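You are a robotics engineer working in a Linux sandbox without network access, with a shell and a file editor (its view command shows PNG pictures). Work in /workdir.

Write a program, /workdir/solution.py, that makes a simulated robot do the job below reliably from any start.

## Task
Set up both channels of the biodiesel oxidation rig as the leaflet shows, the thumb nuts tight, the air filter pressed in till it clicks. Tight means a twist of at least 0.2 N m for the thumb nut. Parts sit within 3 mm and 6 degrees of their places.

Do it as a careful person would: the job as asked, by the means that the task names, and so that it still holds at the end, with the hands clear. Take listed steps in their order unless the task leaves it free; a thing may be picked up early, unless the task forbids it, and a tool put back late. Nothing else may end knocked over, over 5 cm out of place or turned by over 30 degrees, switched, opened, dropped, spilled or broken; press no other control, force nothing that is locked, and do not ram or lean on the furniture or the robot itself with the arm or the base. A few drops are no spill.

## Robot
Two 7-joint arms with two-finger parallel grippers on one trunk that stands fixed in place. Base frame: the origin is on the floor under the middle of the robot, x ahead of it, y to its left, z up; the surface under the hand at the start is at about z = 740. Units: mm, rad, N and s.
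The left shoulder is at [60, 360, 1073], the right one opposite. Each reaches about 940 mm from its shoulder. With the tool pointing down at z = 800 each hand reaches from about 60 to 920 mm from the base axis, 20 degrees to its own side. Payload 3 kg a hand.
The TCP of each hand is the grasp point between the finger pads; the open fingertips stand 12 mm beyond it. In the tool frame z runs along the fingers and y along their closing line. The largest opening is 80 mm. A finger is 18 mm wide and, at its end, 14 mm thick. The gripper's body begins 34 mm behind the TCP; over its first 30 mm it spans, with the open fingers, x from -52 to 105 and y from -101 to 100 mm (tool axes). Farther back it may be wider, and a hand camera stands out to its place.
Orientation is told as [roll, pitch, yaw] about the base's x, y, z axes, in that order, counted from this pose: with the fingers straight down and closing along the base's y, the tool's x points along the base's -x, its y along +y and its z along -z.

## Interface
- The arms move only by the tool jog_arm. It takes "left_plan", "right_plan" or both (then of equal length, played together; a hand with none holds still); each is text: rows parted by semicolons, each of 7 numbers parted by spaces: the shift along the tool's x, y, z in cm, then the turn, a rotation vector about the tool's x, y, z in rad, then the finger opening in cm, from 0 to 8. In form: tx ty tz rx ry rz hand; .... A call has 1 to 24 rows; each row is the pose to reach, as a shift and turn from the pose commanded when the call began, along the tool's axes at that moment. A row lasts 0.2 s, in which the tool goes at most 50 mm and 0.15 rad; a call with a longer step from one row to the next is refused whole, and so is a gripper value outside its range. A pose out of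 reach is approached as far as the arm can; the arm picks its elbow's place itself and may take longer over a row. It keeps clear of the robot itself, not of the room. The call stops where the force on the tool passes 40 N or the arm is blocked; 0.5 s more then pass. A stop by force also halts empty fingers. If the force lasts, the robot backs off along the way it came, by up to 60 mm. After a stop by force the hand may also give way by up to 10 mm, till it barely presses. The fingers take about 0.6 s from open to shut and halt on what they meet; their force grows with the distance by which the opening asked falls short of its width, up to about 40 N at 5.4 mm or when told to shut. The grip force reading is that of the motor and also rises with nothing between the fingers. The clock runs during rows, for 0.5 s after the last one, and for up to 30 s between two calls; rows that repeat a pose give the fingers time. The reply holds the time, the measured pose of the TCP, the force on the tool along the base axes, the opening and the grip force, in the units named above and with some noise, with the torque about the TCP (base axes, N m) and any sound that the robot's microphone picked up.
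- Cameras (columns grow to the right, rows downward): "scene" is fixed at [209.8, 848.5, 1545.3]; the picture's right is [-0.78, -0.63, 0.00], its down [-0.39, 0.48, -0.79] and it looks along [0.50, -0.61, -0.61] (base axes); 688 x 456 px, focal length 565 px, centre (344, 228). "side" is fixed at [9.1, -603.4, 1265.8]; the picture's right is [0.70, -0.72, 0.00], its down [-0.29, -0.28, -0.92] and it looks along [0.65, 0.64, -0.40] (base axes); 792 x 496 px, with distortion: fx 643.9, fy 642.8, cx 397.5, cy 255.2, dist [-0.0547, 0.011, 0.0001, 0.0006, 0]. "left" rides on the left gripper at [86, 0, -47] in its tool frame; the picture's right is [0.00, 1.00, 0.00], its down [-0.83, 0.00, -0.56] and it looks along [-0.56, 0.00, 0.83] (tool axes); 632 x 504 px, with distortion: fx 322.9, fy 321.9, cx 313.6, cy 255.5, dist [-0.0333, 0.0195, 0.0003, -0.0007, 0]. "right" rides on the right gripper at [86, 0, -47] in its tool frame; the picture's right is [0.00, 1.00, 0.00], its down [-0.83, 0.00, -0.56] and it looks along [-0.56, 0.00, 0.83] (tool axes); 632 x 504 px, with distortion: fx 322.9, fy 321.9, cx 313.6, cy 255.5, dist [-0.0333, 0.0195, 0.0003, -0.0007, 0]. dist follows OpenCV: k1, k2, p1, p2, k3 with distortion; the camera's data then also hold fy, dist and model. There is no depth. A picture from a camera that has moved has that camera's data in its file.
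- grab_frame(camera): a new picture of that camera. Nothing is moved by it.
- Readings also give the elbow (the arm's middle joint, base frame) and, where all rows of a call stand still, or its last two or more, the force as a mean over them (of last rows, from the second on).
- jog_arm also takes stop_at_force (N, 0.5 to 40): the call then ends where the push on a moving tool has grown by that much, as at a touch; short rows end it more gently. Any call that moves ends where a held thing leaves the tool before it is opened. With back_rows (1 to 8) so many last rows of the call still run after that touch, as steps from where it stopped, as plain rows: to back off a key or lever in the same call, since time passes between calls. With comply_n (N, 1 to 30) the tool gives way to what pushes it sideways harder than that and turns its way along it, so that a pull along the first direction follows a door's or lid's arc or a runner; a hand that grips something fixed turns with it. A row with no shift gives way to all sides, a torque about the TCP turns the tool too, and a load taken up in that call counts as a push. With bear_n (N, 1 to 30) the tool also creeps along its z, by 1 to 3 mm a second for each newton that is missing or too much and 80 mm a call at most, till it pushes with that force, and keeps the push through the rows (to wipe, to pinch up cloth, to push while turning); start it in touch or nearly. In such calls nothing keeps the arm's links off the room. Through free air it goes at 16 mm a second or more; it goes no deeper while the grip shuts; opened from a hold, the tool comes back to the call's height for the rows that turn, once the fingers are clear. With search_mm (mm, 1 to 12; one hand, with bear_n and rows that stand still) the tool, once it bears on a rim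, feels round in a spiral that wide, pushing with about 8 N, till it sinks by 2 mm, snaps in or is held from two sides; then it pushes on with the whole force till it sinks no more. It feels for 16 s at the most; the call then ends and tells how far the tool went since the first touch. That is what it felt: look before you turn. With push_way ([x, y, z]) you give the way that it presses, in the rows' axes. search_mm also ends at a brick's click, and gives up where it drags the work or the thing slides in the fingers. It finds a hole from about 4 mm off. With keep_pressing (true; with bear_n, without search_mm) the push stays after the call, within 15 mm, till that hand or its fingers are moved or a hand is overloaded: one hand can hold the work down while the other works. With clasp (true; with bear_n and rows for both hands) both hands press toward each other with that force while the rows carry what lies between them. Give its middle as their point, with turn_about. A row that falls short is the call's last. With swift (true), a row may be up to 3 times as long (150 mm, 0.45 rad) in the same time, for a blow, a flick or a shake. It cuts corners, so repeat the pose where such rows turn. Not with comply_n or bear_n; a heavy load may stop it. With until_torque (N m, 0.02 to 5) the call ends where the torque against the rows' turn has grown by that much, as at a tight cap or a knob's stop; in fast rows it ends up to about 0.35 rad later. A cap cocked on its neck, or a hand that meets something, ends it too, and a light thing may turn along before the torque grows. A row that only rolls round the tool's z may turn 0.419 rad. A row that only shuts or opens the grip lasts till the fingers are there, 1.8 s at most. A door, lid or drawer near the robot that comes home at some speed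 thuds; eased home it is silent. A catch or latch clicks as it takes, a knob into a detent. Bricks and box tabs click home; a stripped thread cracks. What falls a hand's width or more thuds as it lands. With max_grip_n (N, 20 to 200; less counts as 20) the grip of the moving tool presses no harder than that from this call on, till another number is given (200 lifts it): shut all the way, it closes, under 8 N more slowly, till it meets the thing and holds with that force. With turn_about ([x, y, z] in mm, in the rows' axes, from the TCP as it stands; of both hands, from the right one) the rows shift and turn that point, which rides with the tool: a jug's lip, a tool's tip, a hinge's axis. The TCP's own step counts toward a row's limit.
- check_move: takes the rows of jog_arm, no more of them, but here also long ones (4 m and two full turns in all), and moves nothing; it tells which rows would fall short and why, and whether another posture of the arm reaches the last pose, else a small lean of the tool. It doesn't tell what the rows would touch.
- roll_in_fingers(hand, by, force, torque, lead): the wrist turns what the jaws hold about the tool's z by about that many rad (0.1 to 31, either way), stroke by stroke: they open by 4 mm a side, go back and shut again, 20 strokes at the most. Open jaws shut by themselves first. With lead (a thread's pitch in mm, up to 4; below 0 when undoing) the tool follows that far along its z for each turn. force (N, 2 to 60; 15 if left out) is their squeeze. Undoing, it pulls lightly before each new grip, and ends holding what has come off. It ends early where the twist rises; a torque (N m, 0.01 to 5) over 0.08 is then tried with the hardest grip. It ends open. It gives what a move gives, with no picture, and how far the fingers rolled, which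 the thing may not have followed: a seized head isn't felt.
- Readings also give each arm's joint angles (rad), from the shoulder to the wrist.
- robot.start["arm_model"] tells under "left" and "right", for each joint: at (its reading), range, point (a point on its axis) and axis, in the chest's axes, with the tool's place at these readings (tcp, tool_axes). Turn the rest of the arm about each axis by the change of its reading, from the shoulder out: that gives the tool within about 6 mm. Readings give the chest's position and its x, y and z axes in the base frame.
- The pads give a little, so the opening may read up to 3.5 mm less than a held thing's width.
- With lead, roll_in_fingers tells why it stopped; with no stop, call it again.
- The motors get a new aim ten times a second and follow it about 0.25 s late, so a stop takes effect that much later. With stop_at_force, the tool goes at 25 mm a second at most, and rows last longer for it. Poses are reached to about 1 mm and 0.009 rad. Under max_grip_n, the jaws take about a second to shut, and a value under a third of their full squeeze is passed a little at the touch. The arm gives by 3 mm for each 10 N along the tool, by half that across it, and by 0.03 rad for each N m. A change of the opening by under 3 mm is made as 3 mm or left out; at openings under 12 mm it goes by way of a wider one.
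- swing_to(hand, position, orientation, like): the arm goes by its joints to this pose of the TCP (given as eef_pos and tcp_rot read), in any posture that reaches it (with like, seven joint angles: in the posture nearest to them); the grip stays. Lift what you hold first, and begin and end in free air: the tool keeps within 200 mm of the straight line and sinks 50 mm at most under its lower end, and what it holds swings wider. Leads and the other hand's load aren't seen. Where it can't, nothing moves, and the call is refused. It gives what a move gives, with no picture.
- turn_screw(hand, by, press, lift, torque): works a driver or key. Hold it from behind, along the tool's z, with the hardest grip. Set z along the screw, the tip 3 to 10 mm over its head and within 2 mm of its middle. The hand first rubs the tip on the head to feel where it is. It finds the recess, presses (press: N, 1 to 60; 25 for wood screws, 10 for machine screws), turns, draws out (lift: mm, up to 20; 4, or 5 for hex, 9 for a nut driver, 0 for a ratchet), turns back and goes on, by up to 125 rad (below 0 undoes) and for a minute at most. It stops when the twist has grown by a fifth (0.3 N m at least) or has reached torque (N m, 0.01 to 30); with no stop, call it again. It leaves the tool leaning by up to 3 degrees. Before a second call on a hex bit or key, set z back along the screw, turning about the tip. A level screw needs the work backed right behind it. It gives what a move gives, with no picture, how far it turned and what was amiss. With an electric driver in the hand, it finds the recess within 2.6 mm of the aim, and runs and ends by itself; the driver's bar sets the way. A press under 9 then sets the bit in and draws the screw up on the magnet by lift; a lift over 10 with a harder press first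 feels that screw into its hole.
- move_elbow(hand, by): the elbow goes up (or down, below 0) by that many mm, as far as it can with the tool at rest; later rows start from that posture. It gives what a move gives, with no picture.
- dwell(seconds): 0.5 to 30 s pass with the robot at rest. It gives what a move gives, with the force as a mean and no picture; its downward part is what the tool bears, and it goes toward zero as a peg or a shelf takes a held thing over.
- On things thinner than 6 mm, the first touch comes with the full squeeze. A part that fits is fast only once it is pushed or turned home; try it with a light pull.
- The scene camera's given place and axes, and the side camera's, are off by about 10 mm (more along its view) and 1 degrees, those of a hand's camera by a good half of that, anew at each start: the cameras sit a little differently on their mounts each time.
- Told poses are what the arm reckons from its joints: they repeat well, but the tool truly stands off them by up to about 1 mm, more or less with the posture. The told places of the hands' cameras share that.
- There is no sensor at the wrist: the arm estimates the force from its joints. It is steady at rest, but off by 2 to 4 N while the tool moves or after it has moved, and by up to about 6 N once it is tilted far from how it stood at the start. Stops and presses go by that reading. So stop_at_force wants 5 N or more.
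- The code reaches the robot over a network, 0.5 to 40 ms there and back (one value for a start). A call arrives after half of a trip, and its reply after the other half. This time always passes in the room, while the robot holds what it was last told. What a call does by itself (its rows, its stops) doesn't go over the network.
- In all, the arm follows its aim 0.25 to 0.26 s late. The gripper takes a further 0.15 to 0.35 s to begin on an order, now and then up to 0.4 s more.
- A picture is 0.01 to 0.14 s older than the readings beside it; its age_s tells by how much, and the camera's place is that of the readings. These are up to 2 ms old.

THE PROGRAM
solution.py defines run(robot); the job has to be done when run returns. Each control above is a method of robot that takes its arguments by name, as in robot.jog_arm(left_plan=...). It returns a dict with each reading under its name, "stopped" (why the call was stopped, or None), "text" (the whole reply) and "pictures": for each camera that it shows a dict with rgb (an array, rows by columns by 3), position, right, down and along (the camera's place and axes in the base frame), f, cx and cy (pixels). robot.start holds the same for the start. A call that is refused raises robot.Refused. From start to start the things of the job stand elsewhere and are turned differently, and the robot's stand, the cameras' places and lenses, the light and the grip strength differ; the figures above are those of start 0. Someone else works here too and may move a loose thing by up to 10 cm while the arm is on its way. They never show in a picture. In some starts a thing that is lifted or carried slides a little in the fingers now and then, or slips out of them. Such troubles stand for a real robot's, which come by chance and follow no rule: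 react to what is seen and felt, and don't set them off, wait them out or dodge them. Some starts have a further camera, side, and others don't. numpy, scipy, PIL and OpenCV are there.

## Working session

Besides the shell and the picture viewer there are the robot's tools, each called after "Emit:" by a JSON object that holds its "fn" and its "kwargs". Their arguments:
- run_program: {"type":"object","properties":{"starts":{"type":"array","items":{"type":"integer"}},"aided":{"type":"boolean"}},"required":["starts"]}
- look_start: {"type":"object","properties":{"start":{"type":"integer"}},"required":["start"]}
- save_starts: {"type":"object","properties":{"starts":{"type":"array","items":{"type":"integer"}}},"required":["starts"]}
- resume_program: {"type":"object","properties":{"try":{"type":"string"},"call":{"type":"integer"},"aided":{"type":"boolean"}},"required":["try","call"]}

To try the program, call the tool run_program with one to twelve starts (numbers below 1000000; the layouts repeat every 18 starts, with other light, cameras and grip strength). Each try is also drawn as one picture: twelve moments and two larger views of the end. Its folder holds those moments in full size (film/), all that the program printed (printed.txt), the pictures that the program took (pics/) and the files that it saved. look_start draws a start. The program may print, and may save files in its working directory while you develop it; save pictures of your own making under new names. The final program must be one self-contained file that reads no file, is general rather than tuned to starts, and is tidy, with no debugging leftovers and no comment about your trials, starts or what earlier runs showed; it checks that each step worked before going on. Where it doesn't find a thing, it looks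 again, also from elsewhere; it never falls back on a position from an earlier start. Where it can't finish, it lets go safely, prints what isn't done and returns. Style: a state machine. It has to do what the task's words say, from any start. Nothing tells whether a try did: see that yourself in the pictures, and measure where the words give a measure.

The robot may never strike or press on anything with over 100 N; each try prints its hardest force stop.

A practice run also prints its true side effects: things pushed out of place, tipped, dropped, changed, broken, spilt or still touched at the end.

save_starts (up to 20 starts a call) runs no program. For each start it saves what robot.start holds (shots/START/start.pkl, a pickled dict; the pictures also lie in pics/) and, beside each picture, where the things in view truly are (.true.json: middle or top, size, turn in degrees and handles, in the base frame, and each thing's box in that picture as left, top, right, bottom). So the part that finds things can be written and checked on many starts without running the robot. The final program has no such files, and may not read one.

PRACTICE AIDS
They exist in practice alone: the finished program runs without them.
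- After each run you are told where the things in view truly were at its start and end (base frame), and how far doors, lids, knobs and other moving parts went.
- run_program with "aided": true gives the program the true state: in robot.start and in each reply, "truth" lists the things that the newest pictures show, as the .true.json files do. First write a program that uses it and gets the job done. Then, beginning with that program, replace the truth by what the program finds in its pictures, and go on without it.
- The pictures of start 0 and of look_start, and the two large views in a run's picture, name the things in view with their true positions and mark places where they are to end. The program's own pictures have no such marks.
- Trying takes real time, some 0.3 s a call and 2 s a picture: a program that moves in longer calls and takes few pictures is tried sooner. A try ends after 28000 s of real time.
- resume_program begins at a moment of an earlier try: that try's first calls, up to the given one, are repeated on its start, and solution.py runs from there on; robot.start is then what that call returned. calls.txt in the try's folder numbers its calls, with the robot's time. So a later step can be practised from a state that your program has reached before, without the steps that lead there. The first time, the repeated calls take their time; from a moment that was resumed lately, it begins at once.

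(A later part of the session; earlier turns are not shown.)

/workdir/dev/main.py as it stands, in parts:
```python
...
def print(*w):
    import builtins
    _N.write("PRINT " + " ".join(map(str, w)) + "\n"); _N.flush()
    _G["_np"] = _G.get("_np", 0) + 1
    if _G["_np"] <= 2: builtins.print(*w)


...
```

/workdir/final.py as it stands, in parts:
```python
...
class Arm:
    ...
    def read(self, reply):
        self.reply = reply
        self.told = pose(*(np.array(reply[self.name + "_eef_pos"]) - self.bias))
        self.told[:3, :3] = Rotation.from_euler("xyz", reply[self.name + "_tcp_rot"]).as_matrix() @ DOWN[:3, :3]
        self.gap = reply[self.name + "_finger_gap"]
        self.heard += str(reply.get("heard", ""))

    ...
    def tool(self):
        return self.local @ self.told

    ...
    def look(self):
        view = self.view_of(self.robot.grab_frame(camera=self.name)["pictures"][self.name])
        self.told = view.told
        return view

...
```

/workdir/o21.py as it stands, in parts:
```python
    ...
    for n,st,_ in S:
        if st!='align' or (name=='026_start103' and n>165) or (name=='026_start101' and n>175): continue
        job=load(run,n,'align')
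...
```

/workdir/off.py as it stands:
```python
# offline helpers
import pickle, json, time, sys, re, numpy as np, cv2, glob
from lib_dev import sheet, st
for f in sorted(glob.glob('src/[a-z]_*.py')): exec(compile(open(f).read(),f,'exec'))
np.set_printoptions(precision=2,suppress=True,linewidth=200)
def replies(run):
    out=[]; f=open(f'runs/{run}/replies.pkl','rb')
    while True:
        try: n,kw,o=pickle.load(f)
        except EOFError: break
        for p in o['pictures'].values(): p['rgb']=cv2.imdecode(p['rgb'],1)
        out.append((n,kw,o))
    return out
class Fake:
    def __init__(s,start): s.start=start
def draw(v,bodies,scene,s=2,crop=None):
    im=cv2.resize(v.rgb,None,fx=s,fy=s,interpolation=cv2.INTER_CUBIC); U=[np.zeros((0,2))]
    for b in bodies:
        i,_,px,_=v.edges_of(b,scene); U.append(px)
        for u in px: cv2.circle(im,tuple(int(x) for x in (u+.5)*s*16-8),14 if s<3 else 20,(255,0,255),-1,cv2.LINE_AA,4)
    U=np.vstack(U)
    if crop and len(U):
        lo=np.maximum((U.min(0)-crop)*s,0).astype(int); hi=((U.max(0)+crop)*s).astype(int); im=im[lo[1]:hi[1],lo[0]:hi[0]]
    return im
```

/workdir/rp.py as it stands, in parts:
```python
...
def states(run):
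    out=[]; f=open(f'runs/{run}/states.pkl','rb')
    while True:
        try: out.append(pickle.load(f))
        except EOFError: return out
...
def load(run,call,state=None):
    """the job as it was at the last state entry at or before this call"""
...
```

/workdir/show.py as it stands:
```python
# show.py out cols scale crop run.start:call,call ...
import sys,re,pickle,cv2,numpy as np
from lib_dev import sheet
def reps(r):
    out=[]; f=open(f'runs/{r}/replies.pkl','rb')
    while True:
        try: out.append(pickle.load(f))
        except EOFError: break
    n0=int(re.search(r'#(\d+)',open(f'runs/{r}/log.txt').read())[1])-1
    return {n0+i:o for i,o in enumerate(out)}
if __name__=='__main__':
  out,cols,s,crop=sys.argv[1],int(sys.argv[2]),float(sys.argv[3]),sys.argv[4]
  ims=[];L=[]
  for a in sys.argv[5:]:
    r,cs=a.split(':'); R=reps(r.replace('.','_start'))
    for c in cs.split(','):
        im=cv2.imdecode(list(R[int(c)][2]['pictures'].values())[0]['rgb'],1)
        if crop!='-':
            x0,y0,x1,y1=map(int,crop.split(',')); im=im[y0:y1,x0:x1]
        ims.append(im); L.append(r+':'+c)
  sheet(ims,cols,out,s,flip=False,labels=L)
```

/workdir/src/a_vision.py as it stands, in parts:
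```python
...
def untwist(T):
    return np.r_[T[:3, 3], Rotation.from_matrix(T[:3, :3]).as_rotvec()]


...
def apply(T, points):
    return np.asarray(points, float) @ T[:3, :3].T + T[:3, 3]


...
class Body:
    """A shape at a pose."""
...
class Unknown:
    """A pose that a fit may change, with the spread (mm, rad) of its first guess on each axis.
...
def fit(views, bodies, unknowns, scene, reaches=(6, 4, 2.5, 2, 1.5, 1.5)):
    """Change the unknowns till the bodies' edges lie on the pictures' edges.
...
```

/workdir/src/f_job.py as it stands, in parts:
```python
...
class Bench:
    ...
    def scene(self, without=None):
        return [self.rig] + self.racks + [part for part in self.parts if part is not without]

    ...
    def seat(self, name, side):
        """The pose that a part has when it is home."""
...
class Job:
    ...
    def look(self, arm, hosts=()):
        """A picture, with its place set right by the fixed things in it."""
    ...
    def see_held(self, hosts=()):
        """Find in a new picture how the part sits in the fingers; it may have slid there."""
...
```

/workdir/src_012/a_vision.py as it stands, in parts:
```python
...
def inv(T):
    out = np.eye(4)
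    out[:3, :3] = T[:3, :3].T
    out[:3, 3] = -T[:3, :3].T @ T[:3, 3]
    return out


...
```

View /workdir/v/a.png

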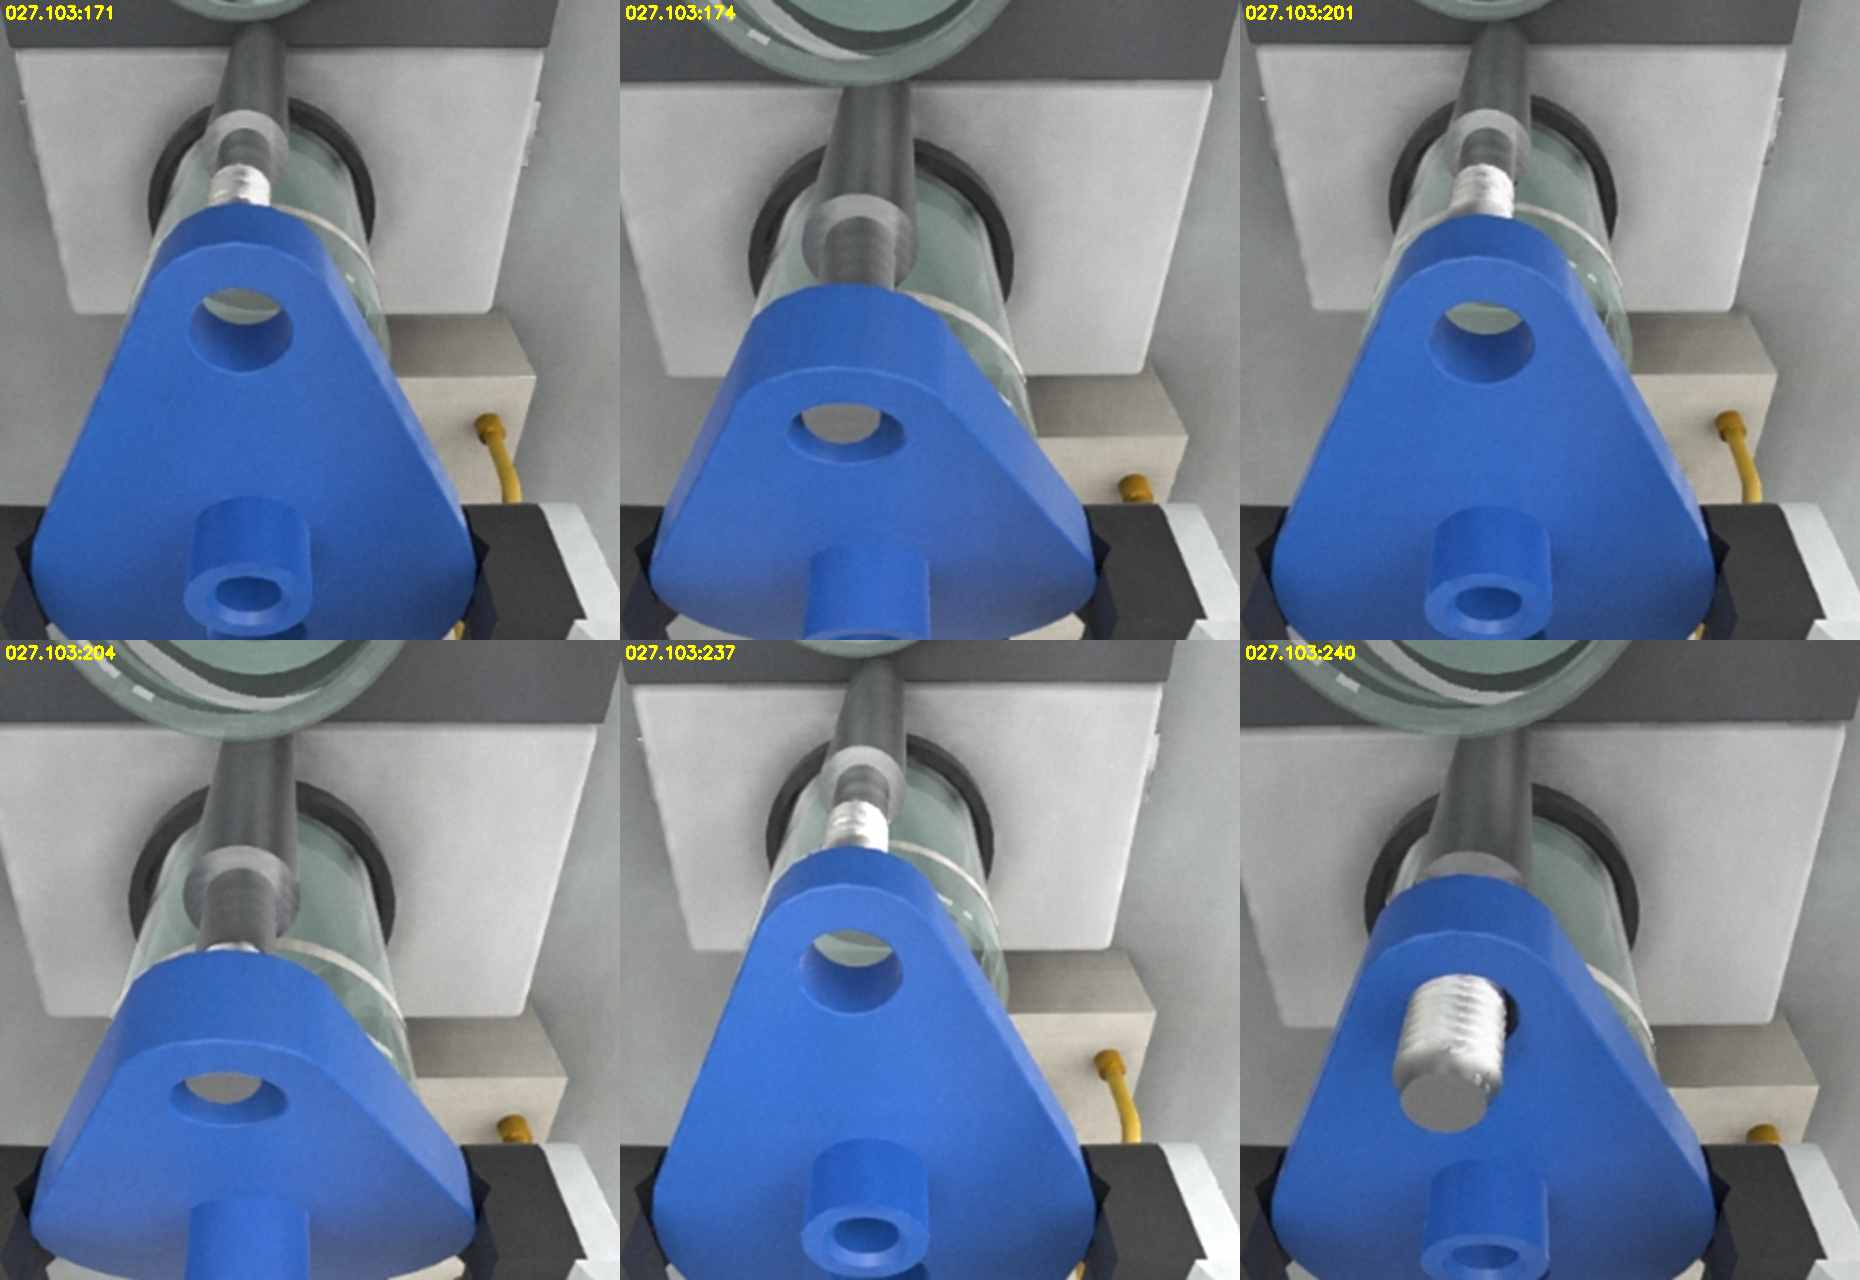

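```bash
cd /workdir && cat > o22.py <<'E'
# ear offset (seat frame) by the align-time estimate, at hover and after the first lowering; and as seen once engaged
exec(open('rp.py').read())
rows=[]
for name in sorted(d[5:] for d in glob.glob('runs/01[5789]_*')+glob.glob('runs/026_*')+glob.glob('runs/027_*')):
    run=name.replace('_start','.'); S=states(name)
    for n,st,_ in S:
        if st!='insert' or (name=='026_start103' and n>165) or (name=='026_start101' and n>175): continue
        job=load(run,n,'insert')
        if job.part.name not in('cover','head'): continue
        p=job.part; arm=job.arm; ear=40 if p.name=='cover' else 35; side=job.todo[0][1]; seat=job.bench.seat(*job.todo[0]); R=job.robot.R
        def off(): return apply(inv(seat)@arm.tool@job.held,(ear,0,7))-(ear,0,7)
        h=off()
        if h[2]<15 or n+1 not in R or R[n+1][0]!='jog_arm': continue
        arm.read(R[n+1][2]); l=off(); txt=''; sw=0; e=[np.nan]*3
        if R[n+2][0]=='grab_frame':
            held=job.held; job.robot.n=n+1; views=[]; look=job.look; job.look=lambda *a:(views.append(look(*a)),views[-1])[1]
            job.see_held(); v=views[0]; b=Body(p.shape,p.T); sc=job.bench.scene(p)+[b]
            (s1,),_=fit([v],[b],[Unknown([b],(1,1,.5,.02,.05,.05))],sc,(3,2,1.5,1.5,1.5))
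            sw=untwist(inv(held)@inv(v.T@inv(arm.mount))@b.T)[4]*-1e3
            e=apply(inv(seat)@b.T,(ear,0,11))-(ear,0,11); txt='seen %s sw %4.0f share %.2f'%(e,sw,s1)
        rows.append((p.name=='cover',side,*h[:2],*l,sw,*e))
        print(run.ljust(8),n,p.name,'%2d'%side,arm.name[0],'hover',h[:2],'low',l,txt,flush=True)
rows=np.array(rows,float); np.save('/tmp/rows.npy',rows)
E
python3 o22.py > /tmp/o22.txt 2>&1; sed -e 's/  */ /g' /tmp/o22.txt | sort -s -k3,3 -k4,4 | cut -c1-130
```

```text
015.1 154 cover -1 r hover [-0.2 -0.26] low [ 0. -0.37 0.04] 
015.10 164 cover -1 r hover [-0.24 0.37] low [ 0.26 -0.01 0.25] 
015.14 152 cover -1 r hover [0.08 0.15] low [-0.12 -0.15 -0.1 ] 
015.15 153 cover -1 r hover [-0.3 -0.18] low [ 0.37 -0.41 3.38] seen [0.37 0.04 0.69] sw -53 share 0.91
017.12 326 cover -1 r hover [ 0.17 -0.29] low [ 0.27 -0.5 0.08] 
017.3 354 cover -1 l hover [-0.29 0.25] low [-0.01 -1.41 3.93] seen [ 0.39 -0.36 4.09] sw 6 share 0.81
017.8 353 cover -1 r hover [0.08 0.8 ] low [-0.14 -0.05 3.94] seen [ 0.23 -0.28 4.04] sw 3 share 0.86
018.9 214 cover -1 l hover [-0.27 -0.24] low [-0.35 -0.24 0.18] 
019.2 241 cover -1 r hover [0.21 0.16] low [ 0.53 -0.3 0.48] 
019.5 327 cover -1 r hover [0.05 0.54] low [ 0.09 -0.06 0.48] 
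026.100 156 cover -1 r hover [0.19 0.75] low [ 0.39 -0.46 -0.03] 
026.101 155 cover -1 r hover [0.57 0.49] low [-0.14 0. 3.74] seen [-0.11 0.23 2.05] sw -41 share 0.82
026.102 167 cover -1 r hover [-0.15 0.19] low [ 0.24 -0.52 0.38] 
026.103 155 cover -1 r hover [-0.72 0.12] low [1.43 0.61 8.61] seen [-0.37 -0.08 21.95] sw 347 share 0.83
026.103 163 cover -1 r hover [ 0.35 -0.36] low [0.95 0.53 9.83] seen [-0.46 0.06 21.05] sw 297 share 0.78
026.104 154 cover -1 r hover [ 0.22 -0.54] low [0.31 0.07 4.29] seen [0.83 0.16 4.25] sw 2 share 0.93
026.105 154 cover -1 r hover [-0.19 0.94] low [-0.08 -0.27 -0.31] 
026.106 155 cover -1 r hover [-0.18 -0.23] low [-0.12 -0.6 0.33] 
026.107 157 cover -1 r hover [0.06 0.9 ] low [-0.29 -0.27 4.22] seen [ 0.17 -0.09 3.45] sw -8 share 0.87
027.103 155 cover -1 r hover [-0.72 0.12] low [1.43 0.71 8.71] seen [-0.36 -0.12 21.96] sw 346 share 0.83
027.103 172 cover -1 r hover [0.94 0.56] low [ 0.57 0.36 10.27] seen [ 0.52 -0.31 20.99] sw 262 share 0.73
027.103 202 cover -1 r hover [0.45 0.42] low [ 0.64 0.29 10.24] seen [ 0.52 -0.39 21.43] sw 284 share 0.72
027.103 221 cover -1 r hover [ 0.31 -0.45] low [0.9 1.03 8.48] seen [-2.24 -0.47 25.12] sw 440 share 0.87
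027.103 238 cover -1 r hover [ 0.37 -0.23] low [0.17 0.05 5.76] seen [ 0.54 -0.45 9.88] sw 114 share 0.74
015.1 169 cover 1 l hover [-0.2 -0.2] low [0.09 0.02 0.49] 
015.10 182 cover 1 l hover [0.29 0.09] low [0.5 0.02 3.7 ] seen [-0.04 0.51 4.6 ] sw 20 share 0.85
015.14 166 cover 1 l hover [-0.14 -0.23] low [0.26 0.39 2.4 ] 
015.15 170 cover 1 l hover [ 0.25 -0.2 ] low [ 0.15 -0.09 4.28] seen [-0.06 0.09 3.82] sw -10 share 0.90
017.12 340 cover 1 l hover [-0.55 -0.72] low [ 0.26 -0.16 4.19] seen [0.35 0.42 4.02] sw -6 share 0.95
017.8 370 cover 1 l hover [-0.13 -0.25] low [ 0.58 -0.11 0.53] 
018.9 263 cover 1 l hover [ 0.01 -0.24] low [-0.58 -0.04 0.23] 
019.2 256 cover 1 l hover [ 0.29 -0.11] low [0.09 0.3 0.72] 
019.5 355 cover 1 l hover [-0.49 -0.29] low [0. 0.14 0.49] 
026.100 170 cover 1 l hover [ 0.13 -0.57] low [0.35 0.16 0.09] 
026.101 172 cover 1 l hover [ 0. -0.76] low [ 1.34 -1.01 11.08] seen [-1.7 0.13 25.57] sw 383 share 0.77
026.102 181 cover 1 l hover [-0.28 0.13] low [0.01 0.26 0.33] 
026.104 171 cover 1 l hover [-0.05 0.04] low [ 0.25 -0.01 4.54] seen [0.41 0.43 5.06] sw 19 share 0.81
026.105 168 cover 1 l hover [ 0.54 -0.92] low [ 0.64 -0.4 4.2 ] seen [ 0.14 -0.15 4.25] sw 2 share 0.86
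026.106 169 cover 1 l hover [-0.6 -0.03] low [-0.11 0.19 -0.02] 
026.107 184 cover 1 l hover [ 0.55 -0.3 ] low [ 0.05 -0.1 0.32] 
027.103 255 cover 1 l hover [ 0.13 -0.18] low [ 0.41 -0.08 0.24] 
015.1 209 head -1 r hover [-0.47 -0.29] low [0.13 0.11 0.17] 
015.10 268 head -1 r hover [ 0.1 -0.41] low [0.4 0.09 3.98] seen [0.04 0.67 3.77] sw -0 share 0.89
015.10 298 head -1 r hover [0.06 0.43] low [-0.12 -0.18 0.01] 
015.14 206 head -1 r hover [0.35 0.48] low [0.03 0.26 3.41] seen [-0.17 0.67 3.67] sw 4 share 0.89
015.15 217 head -1 r hover [-0.26 0.06] low [0.24 0.24 4.21] seen [0.09 0.45 3.79] sw -1 share 0.90
017.12 391 head -1 r hover [-0.08 0.24] low [0.12 0.04 0.18] 
017.8 421 head -1 r hover [ 0.52 -0.68] low [-0.79 -0.37 4.49] seen [-0.07 0.26 1.73] sw -68 share 0.83
018.9 340 head -1 r hover [-0.17 -0.45] low [-0.17 0.54 6.43] seen [0.13 0.59 6.72] sw 7 share 0.84
019.2 361 head -1 r hover [-0.37 0.09] low [-0.56 -0.11 3.65] seen [-0.92 0.31 4. ] sw 20 share 0.84
019.5 442 head -1 l hover [-0.1 0.45] low [0.26 0.71 4.27] seen [-0.27 0.64 3.95] sw 4 share 0.78
026.100 231 head -1 r hover [-0.16 0.46] low [0.33 0.13 4.04] seen [0.07 0.39 3.99] sw -5 share 0.84
026.102 232 head -1 r hover [-0.16 -0.19] low [0.04 0.41 3.34] seen [-0.41 0.7 3.19] sw -3 share 0.91
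026.104 215 head -1 r hover [-0.21 -0.06] low [ 0.14 -0.14 7.22] seen [-0.28 0.36 7.27] sw 8 share 0.90
026.105 212 head -1 r hover [0.8 0.2] low [-0.71 -0.12 2.22] 
026.106 210 head -1 r hover [-0.59 -0.29] low [-0.66 0.21 0.34] 
026.107 224 head -1 r hover [-0.09 -0.21] low [ 0.02 -0.02 4.21] seen [-0.53 -0.09 4.06] sw 7 share 0.81
027.103 285 head -1 r hover [-0.2 -0.09] low [-1.19 -1.19 4.79] seen [ 0.12 0.53 11.24] sw 173 share 0.86
027.103 302 head -1 r hover [-0.3 0.52] low [-0.86 -0.44 4.15] seen [0.42 0.41 6.2 ] sw 57 share 0.78
015.1 182 head 1 l hover [0.22 0.48] low [ 0.12 -0.54 4.43] seen [ 0.18 -0.26 4.06] sw -2 share 0.89
015.10 209 head 1 l hover [ 0.47 -0.15] low [-0.24 -0.43 4.18] seen [-0.03 -0.37 3.58] sw -3 share 0.91
015.10 241 head 1 l hover [ 0.16 -0.54] low [ 0.06 -0.34 6.77] seen [ 0.19 -0.23 6.56] sw 4 share 0.93
015.14 180 head 1 l hover [-0.12 -0.25] low [-0.3 -0.63 3.58] seen [ 0.12 -0.78 3.73] sw -0 share 0.86
015.15 187 head 1 l hover [0.35 0.12] low [ 0.04 -0.18 7.31] seen [ 0.11 -0.09 7.31] sw 10 share 0.79
017.12 367 head 1 l hover [ 0.57 -0.04] low [-0.42 -0.74 -0.17] 
017.8 394 head 1 l hover [ 0.47 -0.02] low [-0.82 -0.32 3.69] seen [-0.49 -0.39 3.46] sw -9 share 0.87
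018.9 287 head 1 l hover [0.22 0.29] low [0.01 0.09 3.83] seen [-0.66 -0.25 3.84] sw 4 share 0.74
019.2 305 head 1 l hover [0.11 0.52] low [-0.18 0.12 3.98] seen [-0.15 0.01 4.01] sw -1 share 0.85
019.5 390 head 1 l hover [0.3 0.34] low [-0.4 -0.46 0.2 ] 
026.100 194 head 1 l hover [-0.45 -0.44] low [ 0.04 -0.59 4.34] seen [ 0.17 -0.62 4.24] sw 1 share 0.87
026.102 205 head 1 l hover [0.12 0.06] low [-0.19 -0.42 4.49] seen [-0.01 -0.34 4.4 ] sw 14 share 0.88
026.104 188 head 1 l hover [ 0.01 -0.83] low [-0.29 -0.62 7.04] seen [-0.62 -0.46 7.13] sw 4 share 0.86
026.105 185 head 1 l hover [-0.34 0.13] low [ 0.02 -0.23 3.98] seen [-0.02 0.05 3.97] sw 1 share 0.81
026.106 193 head 1 l hover [0.04 0.46] low [0.24 0.17 3.96] seen [-0.22 0.06 4.04] sw -0 share 0.89
026.107 208 head 1 l hover [ 0.27 -0.22] low [ 0.17 -0.22 4.08] seen [-0.57 -0.34 3.65] sw -3 share 0.84
027.103 268 head 1 l hover [-0.1 -0.1] low [-0.28 -0.09 3.81] seen [ 0.23 -0.23 3.31] sw -11 share 0.90
```

```bash
cd /workdir && ls && wc -l src/*.py && cat build.py && cat tidy.py
```

```text
ba.py
base.py
build.py
cal007.pkl
col.py
corr_L.npy
corr_R.npy
cov.py
dev
dims.py
ed.py
ev.sh
final.py
fit13.pkl
geo.py
head.txt
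ins.py
layouts.txt
lg.sh
lib_dev.py
m1.py
m2.py
m3.py
nt.sh
o1.py
o10.py
o11.py
o12.py
o13.py
o14.py
o15.py
o16.py
o17.py
o18.py
o19.py
o2.py
o20.py
o21.py
o22.py
o3.py
o4.py
o5.py
o6.py
o7.py
o8.py
o9.py
off.py
ov.py
pics
rp.py
runs
shots
show.py
slips.py
solution.py
src
src_010
src_012
src_018
src_025
start0
sum.sh
t1.py
t2.py
t3.py
t4.py
t5.py
tidy.py
tri.py
v
  426 src/a_vision.py
  191 src/b_shapes.py
  154 src/c_finding.py
  208 src/d_arm.py
  275 src/e_planning.py
  818 src/f_job.py
 2072 total
#!/usr/bin/env python3
"""build.py [--stop kind,side] [--resume run.start:call:state,...] [--extra file]"""
import sys, glob, pickle, base64, re
a=sys.argv[1:]; stop=None; res={}; extra=''
if '--stop' in a: k,s=a[a.index('--stop')+1].split(','); stop=(k,int(s))
if '--resume' in a:
  for item in a[a.index('--resume')+1].split(','):
    run,call,want=item.split(':'); call=int(call); run=run.replace('.','_start')
    log=open(f'runs/{run}/log.txt').read(); t=float(re.search(r'time_s: ([\d.]+)',log[log.index('\n#%d '%call):])[1])
    f=open(f'runs/{run}/states.pkl','rb')
    while True:
        n,state,blob=pickle.load(f)
        if n==call and want==state: res[t]=(n,state,base64.b64encode(blob).decode()); print('resume at',n,state,t); break
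if '--extra' in a: extra=open(a[a.index('--extra')+1]).read()
src=''.join(open(f).read() for f in sorted(glob.glob('src/[a-f]_*.py')))
src+=open('dev/rec.py').read()+'\nDEV_STOP=%r\nDEV_RESUME=%r\n'%(stop,res)+open('dev/main.py').read()+extra
compile(src,'solution.py','exec'); open('solution.py','w').write(src)
#!/usr/bin/env python3
"""src -> final.py without the development lines"""
import ast, glob, re
src=''.join(open(f).read() for f in sorted(glob.glob('src/[a-f]_*.py')))
L=src.split('\n'); drop=set()
def is_note(n):
    if not isinstance(n,ast.Expr): return False
    v=n.value.body if isinstance(n.value,ast.IfExp) else n.value
    return isinstance(v,ast.Call) and getattr(v.func,'id','')=='note'
for n in ast.walk(ast.parse(src)):
    if isinstance(n,ast.stmt):
        if is_note(n) or L[n.lineno-1].endswith('# dev'): drop|=set(range(n.lineno,n.end_lineno+1))
        if isinstance(n,ast.FunctionDef) and n.name=='note': drop|=set(range(n.lineno,n.end_lineno+3))
out='\n'.join(l for i,l in enumerate(L,1) if i not in drop and not re.fullmatch(r'\s*(shares, seen|stopped) = \\',l))
a='''    def run(self, state=None):
        state = state or self.find_rig
'''
assert a in out
out=open('head.txt').read()+out.replace(a,'''    def run(self):
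        state = self.find_rig
''')+'''

def run(robot):
    Job(robot).run()
'''
tree=ast.parse(out); open('final.py','w').write(out)
# unused things
used={n.id for n in ast.walk(tree) if isinstance(n,ast.Name) and isinstance(n.ctx,ast.Load)}|{n.attr for n in ast.walk(tree) if isinstance(n,ast.Attribute) and isinstance(n.ctx,ast.Load)}
for n in ast.walk(tree):
    if isinstance(n,(ast.FunctionDef,ast.ClassDef)) and n.name not in used and not n.name.startswith('__'): print('unused def',n.name)
    if isinstance(n,ast.Attribute) and isinstance(n.ctx,ast.Store) and n.attr not in used: print('unused attr',n.attr)
    if isinstance(n,ast.alias) and (n.asname or n.name) not in used: print('unused import',n.name)
    if isinstance(n,ast.FunctionDef):
        loads={m.id for m in ast.walk(n) if isinstance(m,ast.Name) and isinstance(m.ctx,ast.Load)}
        for v in {m.id for m in ast.walk(n) if isinstance(m,ast.Name) and isinstance(m.ctx,ast.Store)}|{m.arg for m in n.args.args}:
            if v not in loads and v not in('_','self'): print('unused local',n.name,v)
for n in tree.body:
    if isinstance(n,ast.Assign):
        for m in ast.walk(n.targets[0]):
            if isinstance(m,ast.Name) and m.id not in used: print('unused const',m.id)
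print(len(out.split('\n')),'lines; long:',[(i,len(l)) for i,l in enumerate(out.split('\n'),1) if len(l)>125]); assert 'note' not in out and 'dev' not in out
```

```bash
cd /workdir && sed -n 1,420p src/f_job.py
```

```text
# ---------------------------------------------------------------- what is known of the bench

LOOSE = ("cover", "head", "cup", "sleeve", "nut")
# The share of a part's edges that has to meet a picture's edges for it to count as seen, if not a half.
LEAST_SHARE = {"tube": 0.4, "cup": 0.35, "nut": 0.65, "sleeve": 0.52, "cover": 0.62, "head": 0.62, "probe": 0.66}


def note(*words):
    pass


class Part(Body):
    """A part of the job; step is the step that it has fulfilled, if any."""

    def __init__(self, name, T):
        super().__init__(SHAPES[name], T)
        self.name, self.kind = name, KINDS[name]
        self.least_share = LEAST_SHARE.get(name, 0.5)
        self.step = None

    @property
    def askew(self):
        """Whether it leans or lies, on the bench or on a rack."""
        return lean_of(self.T) > 0.1 and self.middle[2] < BENCH + 150

    @property
    def fallen(self):
        return self.askew and lean_of(self.T) > 1.2


def spanning(a, b, offset):
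    """The upright pose whose x axis runs from a to b, with their middle at offset on it."""
    return pose(*(a + b) / 2, np.arctan2(b[1] - a[1], b[0] - a[0])) @ pose(-offset)


def upright(T):
    return pose(*T[:3, 3], yaw_of(T))


def turns_of(name):
    return [pose(yaw=a) for a in (np.arange(0, 6.2, 0.3) if KINDS[name].facings else [0])]


def leanings(name):
    """Directions on a part, one of which points nearly up however it leans."""
    return [(np.sin(a) * np.cos(b), np.sin(a) * np.sin(b), np.cos(a)) for a in np.arange(0.15, 2.6, 0.3)
            for b in (np.arange(0, 2 * np.pi, 0.45 / np.sin(a)) if KINDS[name].facings else [0])]


def places_round(spot, half):
    return [np.array([x, y, BENCH]) for x, y, _ in spot + grid(half, 60)]


def shown_twice(views, places):
    return [place for place in places if sum(view.inside(view.project(place)) for view in views) >= 2]


def spread_of(name, held_up):
    """How far a part may be off a guess, standing on the bench or held up by a hole."""
    return 3, 3, 0.3 * held_up, 0.03 * held_up, 0.03 * held_up, 0.15 * bool(KINDS[name].facings)


class Bench:
    """The rig, the racks and the parts, as last seen."""

    def __init__(self, rig):
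        self.rig, self.racks, self.slots, self.parts = rig, [], [], []

    def scene(self, without=None):
        return [self.rig] + self.racks + [part for part in self.parts if part is not without]

    def free(self, *names):
        return [part for part in self.parts if part.name in names and part.step is None]

    def placed(self, name, side):
        return next(part for part in self.parts if part.step == (name, side))

    def lacking(self, name):
        return sum(step[0] == name for step in STEPS) - sum(part.name == name for part in self.parts)

    def seat(self, name, side):
        """The pose that a part has when it is home."""
        rig = self.rig.T
        if name in ("lance", "electrode", "bridge"):
            head, cover = self.placed("head", side).T, self.placed("cover", side).T
            if name == "lance":
                return spanning(apply(head, (-7, 0, 15)), apply(rig, (PORT_X, side * PORT_Y, 141)), 25) @ pose(z=-105)
            if name == "bridge":
                return spanning(apply(head, (7, 0, 15)), apply(cover, (12, 0, 23)), 0) @ pose(z=-14)
            return pose(*apply(cover, (-9, 0, 15 - 58)))
        return rig @ {"filter": pose(AIR_X, 0, DECK - 12), "probe": pose(PROBE_X, 0, DECK - 36),
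                      "sleeve": pose(0, side * WELL_Y, 10), "tube": pose(0, side * WELL_Y, 13),
                      "cup": pose(0, side * RING_Y, DECK), "cover": pose(0, side * RING_Y, 118, -side * np.pi / 2),
                      "head": pose(0, side * WELL_Y, 126, side * np.pi / 2), "nut": pose(0, side * POST_Y, 141)}[name]

    def hosts(self, name, side):
        """The parts that this one goes into."""
        names = {"lance": ("head",), "electrode": ("cover",), "bridge": ("head", "cover")}.get(name, ())
        return [self.placed(host, side) for host in names]

    def missing(self):
        return [name for name in KINDS if self.lacking(name) > 0]

    def is_vacant(self, body):
        """Whether a body is over the bench, and not inside anything known."""
        points = apply(body.T, body.shape.middle + 0.9 * (body.shape.skin[::5] - body.shape.middle))
        near = [other for other in self.scene()
                if np.linalg.norm(other.middle - body.middle) < other.shape.radius + body.shape.radius]
        inside = sum(other.shape.contains(apply(inv(other.T), points)).sum() for other in near)
        return inside < 0.1 * len(points) and -220 < apply(inv(self.rig.T), body.middle)[0] < 170

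    def is_empty(self, name, T):
        """Whether no part of this name is known to be in the slot or seat T."""
        return all(np.linalg.norm((part.T - T)[:2, 3]) > 12 for part in self.parts if part.name == name)

    def is_jammed(self, part):
        """Whether it is the probe, stuck aslant in a rack, out of which its thin shaft would only come by force."""
        tip = apply(part.T, [(0, 0, 8)])
        in_rack = any(rack.shape.contains(apply(inv(rack.T), tip))[0] for rack in self.racks)
        return part.name == "probe" and part.askew and in_rack

    def berth(self, part, arm):
        """A place where the arm can leave the part upright: a slot if there is one, else a spot on the bench."""
        taken = [other.T for other in self.parts if other is not part]
        slots = [slot for kind, slot in self.slots if kind == part.name and arm.reaches(apply(slot, part.kind.grip))
                 and not is_among(slot, taken, np.inf)]
        return next(chain(slots, free_spots(arm, part, self.rig.T, obstacles(self.scene(part)))), upright(part.T))

    def find_racks(self, views, places):
        turns = [pose(yaw=yaw_of(self.rig.T) + a) for a in np.arange(-0.3, 0.31, 0.075)]
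        for name, slots in SLOTS.items():
            if all(rack.shape is not SHAPES[name] for rack in self.racks):
                for share, found in seek(views, full_rack(name), self.scene(), places, turns, 30, 6,
                                         (6, 6, 0, 0, 0, 0.05), allowed=self.is_vacant):
                    note(name, share, untwist(found.T))
                    if share > 0.5:
                        self.racks.append(Body(SHAPES[name], found.T))
                        self.slots += [(kind, found.T @ slot) for kind, slot in slots]
                        self.parts += [Part(kind, found.T @ slot) for kind, slot in slots]

    def standing(self, name, views, places, count=1):
        """Fits of parts that stand on the bench."""
        return seek(views, SHAPES[name], self.scene(), places, turns_of(name), 30, 3, spread_of(name, False), count,
                    allowed=self.is_vacant)

    def in_hole(self, name, views, T, depth=0.0):
        """Fits of a part that stands in the slot or seat T, up to depth over it."""
        spread = np.add(spread_of(name, True), (0, 0, min(depth, 2), 0, 0, 0))
        turns = [pose(yaw=yaw_of(T)) @ R for R in turns_of(name)]
        return seek(views, SHAPES[name], self.scene(), [T[:3, 3]], turns, 0 if depth else 4, 2, spread,
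                    heights=np.arange(0, depth + 1, 2.0))

    def caught(self, name, views, slot):
        """Fits of a part that hangs by one leg in a hole of its slot, leaning or swung round."""
        leg, depth = OUTER_LEG.get(name, 0), BENCH + RACK_TOP - slot[2, 3]
        mouths = shown_twice(views, [apply(slot, (x, 0, depth)) for x in {leg, -leg}])
        turns = [pose(yaw=yaw) @ turn(y=lean) @ pose(leg, 0, -sunk) for lean, sunk, yaw in
                 product(np.arange(0, 1.15, 0.12), np.arange(depth - 1, 0, -6), np.arange(0, 2 * np.pi, 0.13))]
        spread = 3, 3, 3, 0.08, 0.08, 0.08 * bool(KINDS[name].facings)
        return seek(views, SHAPES[name], self.scene(), mouths, turns, 2, 2, spread, count=2, heights=(0.0, 3.0))

    def lying(self, name, views, places, ups):
        """Fits of parts that lie on the bench or on a rack."""
        tops = [apply(rack.T, (0, y, z)) for rack in self.racks
                for y in (-80, -27, 27, 80) for z in (RACK_TOP, RACK_TOP - 8)]
        return seek_fallen(views, SHAPES[name], self.scene(), places + shown_twice(views, tops), ups, self.is_vacant)

    def add_standing(self, name, looks, count, margin=0.0):
        """Add up to count parts that stand on the bench; looks are pairs of views and the places that they show."""
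        found = [pair for views, places in looks for pair in self.standing(name, views, places, count)]
        for share, body in sorted(found, key=lambda pair: -pair[0]):
            part = Part(name, body.T)
            note("standing", name, share, untwist(body.T), count and share > part.least_share + margin and self.is_vacant(part)) if share > part.least_share - 0.1 else None
            if count and share > part.least_share + margin and self.is_vacant(part):
                self.parts.append(part)
                count -= 1

    def add_missing(self, name, views, spot, step, closely):
        """Add a part near the spot in its likeliest pose: standing, in a hole, lying or, if sought closely, leaning."""
        least, places = Part(name, np.eye(4)).least_share, shown_twice(views, places_round(spot, 180))
        found = self.standing(name, views, places) if name in LOOSE else []
        slots = [slot for kind, slot in self.slots if kind == name and self.is_empty(name, slot)]
        found += [pair for slot in slots for pair in self.in_hole(name, views, slot)]
        if name == step[0] and self.is_empty(name, self.seat(*step)):
            found += self.in_hole(name, views, self.seat(*step), KINDS[name].entries[-1])
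        found += self.lying(name, views, places, FALLEN[name][0])
        if all(share < least + 0.2 for share, _ in found):
            found += [pair for slot in slots if not SHAPES[name].clear for pair in self.caught(name, views, slot)]
            found += self.lying(name, views, places, leanings(name)) if closely else []
        for share, body in sorted(found, key=lambda pair: -pair[0])[:3]:  # dev
            note("  try", name, share, evidence(views, body, self.scene()), body.middle, lean_of(body.T))
        bodies = [body for share, body in found if share > least - 0.03]
        if bodies:
            self.parts.append(Part(name, max(bodies, key=lambda body: evidence(views, body, self.scene())).T))
            note("found", name, self.parts[-1].middle, lean_of(self.parts[-1].T))

    def locate(self, part, view):
        """Find a part again near its known place. Returns whether it is there."""
        body = Body(part.shape, part.T)
        spread = (3, 3, 0.5, 0.04, 0.04, 0.1) if part.askew else spread_of(part.name, part.T[2, 3] > BENCH + 1)
        share = refit(view, body, self.scene(part), grid(6, 1.5), spread, part.middle if part.askew else part.T[:3, 3])
        note("located", share, untwist(inv(part.T) @ body.T) * [1, 1, 1, 1e3, 1e3, 1e3])
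        if share > part.least_share:
            part.T = body.T
        return share > part.least_share

    def strike_gone(self, views, most):
        """Strike the loose parts of which the views show less than most of what they should."""
        for part in self.free(*LOOSE):
            trial = Body(part.shape, part.T)
            unknown = Unknown([trial], (1.5, 1.5, 0, 0, 0, 0.03), room_axes(part, part.T[:3, 3]))
            (share,), (seen,) = fit(views, [trial], [unknown], self.scene(part), (4, 2.5, 1.5))
            note("review", part.name, share, seen) if seen > 30 and share < 0.5 else None
            if seen > 60 * len(views) and share < max(most * part.least_share, 0.2):
                self.parts.remove(part)

    def review(self, view, spot):
        """Strike the loose parts that have gone from this view, and add those that have come into it."""
        self.strike_gone([view], 0.3)
        for name in LOOSE:
            if self.free(name) or self.lacking(name) > 0:
                self.add_standing(name, [([view], places_round(spot, 120))], max(self.lacking(name), 1), 0.1)


# ---------------------------------------------------------------- the job

CHANNELS = {1: " of channel A", -1: " of channel B", 0: ""}
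STEPS = [("filter", 0), ("probe", 0), ("sleeve", -1), ("sleeve", 1), ("tube", -1), ("tube", 1), ("cup", 1), ("cup", -1),
         ("cover", -1), ("cover", 1), ("head", 1), ("head", -1), ("nut", -1), ("nut", 1), ("lance", -1), ("lance", 1),
         ("electrode", 1), ("electrode", -1), ("bridge", 1), ("bridge", -1)]
THREAD_PITCH = 1.25
NUT_TORQUE = 0.45
SEATED = 2.5
MOST_SETBACKS = 14
BETWEEN_HANDS = (-120, -50, 0)    # a place in front of the rig that both hands reach


class Job:
    """The state machine. Each state is a method that returns the next one.

    Once:           find_rig > calibrate > search
    For each step:  choose > approach > grasp > carry > align > insert > release or tighten > check
    On the way:     press (the filter), move_aside (a neighbour), present > take_over (a fallen part),
                    draw_out (a leaning one), reseat, put_back
    After a mishap: recover or back_off > search
    At the end:     finish
    """

    def __init__(self, robot):
        self.robot = robot
        self.arms = {side: Arm(robot, name) for side, name in ((1, "left"), (-1, "right"))}
        self.arm = self.arms[1]
        self.bench = None
        self.todo = list(STEPS)
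        self.setbacks = 0
        self.part = self.hold = None
        self.held = None    # the held part's pose in the tool's frame
        self.origin = None  # where the held part can be put back
        self.spot = None    # where a missing part is looked for first

    def run(self, state=None):
        state = state or self.find_rig
        while state:
            note("STATE", state.__name__, self)
            try:
                state = state()
            except Slipped:
                state = self.retry(self.recover)
            except (Blocked, self.robot.Refused):
                note("BLOCKED", sys.exc_info()[1], self.arm.reply["stopped"])
                state = self.retry(self.back_off)
        for name, side in self.todo:
            print("Not done: the %s%s" % (KINDS[name].title, CHANNELS[side]))

    def retry(self, state):
        """Count a setback. Returns the state to go on with, or the way out once a step has had too many."""
        self.setbacks += 1
        note("SETBACK", self.setbacks, state.__name__)
        if self.setbacks <= MOST_SETBACKS:
            return state
        return self.finish if self.setbacks <= MOST_SETBACKS + 2 else None

    # ---- moving and looking

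    def use(self, arm):
        """Make this the working arm, with the other one out of its way."""
        self.rest(self.arms[-arm.side])
        self.arm = arm

    def rest(self, arm):
        parked = tool_pose(arm.shoulder + (380, 110 * arm.side, -20))
        if np.linalg.norm((arm.goal - parked)[:3, 3]) > 30:
            self.travel(arm, parked)
            arm.raise_elbow()

    def travel(self, arm, target, opening=None):
        """Go up, over all that stands in the way, and down to the target; the fingers move only on high."""
        arm.local = arm.frame
        load = Body(self.part.shape, self.held) if self.held is not None and arm is self.arm else None
        points = obstacles(self.bench.scene(self.part if load else None))
        corners = plan_way(arm, target, points, opening or arm.opening, load)
        if opening is not None:
            if opening > arm.opening and len(corners) > 1:
                arm.move(corners.pop(0))
            arm.opening = opening
        arm.move(*corners, step=35 if load else 48)

    def look(self, arm, hosts=()):
        """A picture, with its place set right by the fixed things in it."""
        view = arm.look()
        if self.held is not None and arm is self.arm:
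            self.part.T = view.T @ inv(arm.mount) @ self.held
        unknowns = [Unknown([view], ARM_PLAY)]
        unknowns += [Unknown([host], (0.5, 0.5, 0.2, 0.003, 0.003, 0.02)) for host in hosts]
        before = view.T  # dev
        shares, seen = \
        fit([view], [self.bench.rig] + self.bench.racks + list(hosts), unknowns, self.bench.scene(), (4, 2.5, 2, 1.5))
        note("look", untwist(inv(before) @ view.T) * [1, 1, 1, 1e3, 1e3, 1e3], shares, seen, *[u.value for u in unknowns[1:]])
        arm.trust(view)
        return view

    # ---- states: getting to know the bench

    def first_views(self):
        """Views of the room's middle: those of the start, then new ones."""
        for arm in self.arms.values():
            yield arm.view_of(self.robot.start["pictures"][arm.name])
        for x, yaw in ((500, -0.3), (620, -0.7), (420, 0)):
            for arm in self.arms.values():
                arm.move(tool_pose((x, 200 * arm.side, 1080), yaw * arm.side))
                yield arm.look()

    def find_rig(self):
        """Find roughly where the rig stands."""
        turns = [pose(yaw=a) for a in np.arange(-0.48, 0.5, 0.06)]
        places = [(x, y, BENCH) for x in range(560, 900, 100) for y in range(-300, 301, 100)]
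        for view in self.first_views():
            for share, rig in seek([view], SHAPES["rig"], [], places, turns, 52, 6, (10, 10, 10, 0.03, 0.03, 0.05)):
                if share > 0.65:
                    self.bench = Bench(Body(SHAPES["rig"], pose(*rig.T[:2, 3], BENCH, yaw_of(rig.T))))
                    return self.calibrate
        return self.finish

    def calibrate(self):
        """Learn from views of the rig how each camera sits, and look over the bench with it."""
        rig, looks = self.bench.rig, []
        for side, arm in self.arms.items():
            self.use(arm)
            sightings = self.sight_rig(arm)
            if len(sightings) < 3:
                return self.retry(self.calibrate)
            told = arm.calibrate(sightings)
            if side == 1:
                rig.T = told
            arm.frame = arm.local = rig.T @ inv(told)
            note("calibrated", len(sightings), untwist(inv(MOUNT) @ arm.mount), untwist(told))
            views = [sightings[-1][0]]
            views[0].T = arm.frame @ views[0].T
            for x, y in ((-140, 200), (-120, 330)):
                self.travel(arm, rig.T @ tool_pose((x, y * side, 250)))
                views.append(self.look(arm))
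            places = [apply(rig.T, (x, y * side, 0)) for x in range(-200, 101, 60) for y in range(-60, 540, 60)]
            self.bench.find_racks(views[1:], places)
            looks.append((views, places))
        for name in LOOSE:
            self.bench.add_standing(name, looks, 2)
        self.spot = rig.T[:3, 3]
        return self.search

    def sight_rig(self, arm):
        """Views from several sides, each with the rig as that view alone places it."""
        rig, sightings = self.bench.rig, []
        spot = apply(rig.T, (-5, 25 * arm.side, 70))
        ahead = arm.azimuth(spot)
        for back, distance, yaw, pitch in ((0, 250, ahead + 1.4 * arm.side, 0), (0, 240, ahead, -0.45),
                                           (0, 250, ahead - 1.4 * arm.side, 0), (50, 290, 0, 0)):
            self.travel(arm, facing(spot - (back, 0, 0), distance + 7 * self.setbacks, yaw, pitch))
            view = arm.look()
            found = seek([view], rig.shape, [], [rig.T[:3, 3]], [pose(yaw=yaw_of(rig.T))], 30, 3,
                         (10, 10, 10, 0.03, 0.03, 0.03), heights=(-8, 0, 8))
            sightings += [(view, body) for share, body in found if share > 0.6]
        return sightings

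    def views_of(self, spot):
        """Views of a spot on the bench from up to three sides."""
        arm, views = self.arms[1 if spot[1] > 0 else -1], []
        for yaw in (0, 1.3, -1.3):
            tool = facing(spot, 240, arm.azimuth(spot) + yaw)
            while clearance(obstacles(self.bench.scene()), tool, hand_boxes(WIDE_OPEN)) < 20:
                tool = raised(tool, 10)
            if arm.spare_reach(tool) > 0:
                self.use(arm)
                self.travel(arm, tool)
                views.append(self.look(arm))
        return views

    def search(self):
        """Look at one place after another till no part is missing."""
        bench, step = self.bench, self.todo[0]
        spots = [apply(bench.rig.T, (x, y, 20)) for x in (-120, 40) for y in range(-525, 526, 150)]
        spots.sort(key=lambda spot: np.linalg.norm(spot - self.spot))
        for spot in [self.spot] + spots[:4] + [self.spot] + spots[4:]:
            if not bench.missing():
                break
            views = self.views_of(spot)
            note("search", bench.missing(), spot, len(views))
            bench.find_racks(views, places_round(spot, 120))
            bench.strike_gone(views, 0.8)
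            for name in bench.missing():
                bench.add_missing(name, views, spot, step, spot is self.spot)
        return self.choose if bench.free(step[0]) else self.finish

    def miss(self):
        """The part is not where it should be."""
        self.spot = self.part.middle
        if self.part in self.bench.parts:
            self.bench.parts.remove(self.part)
        return self.retry(self.search)
```

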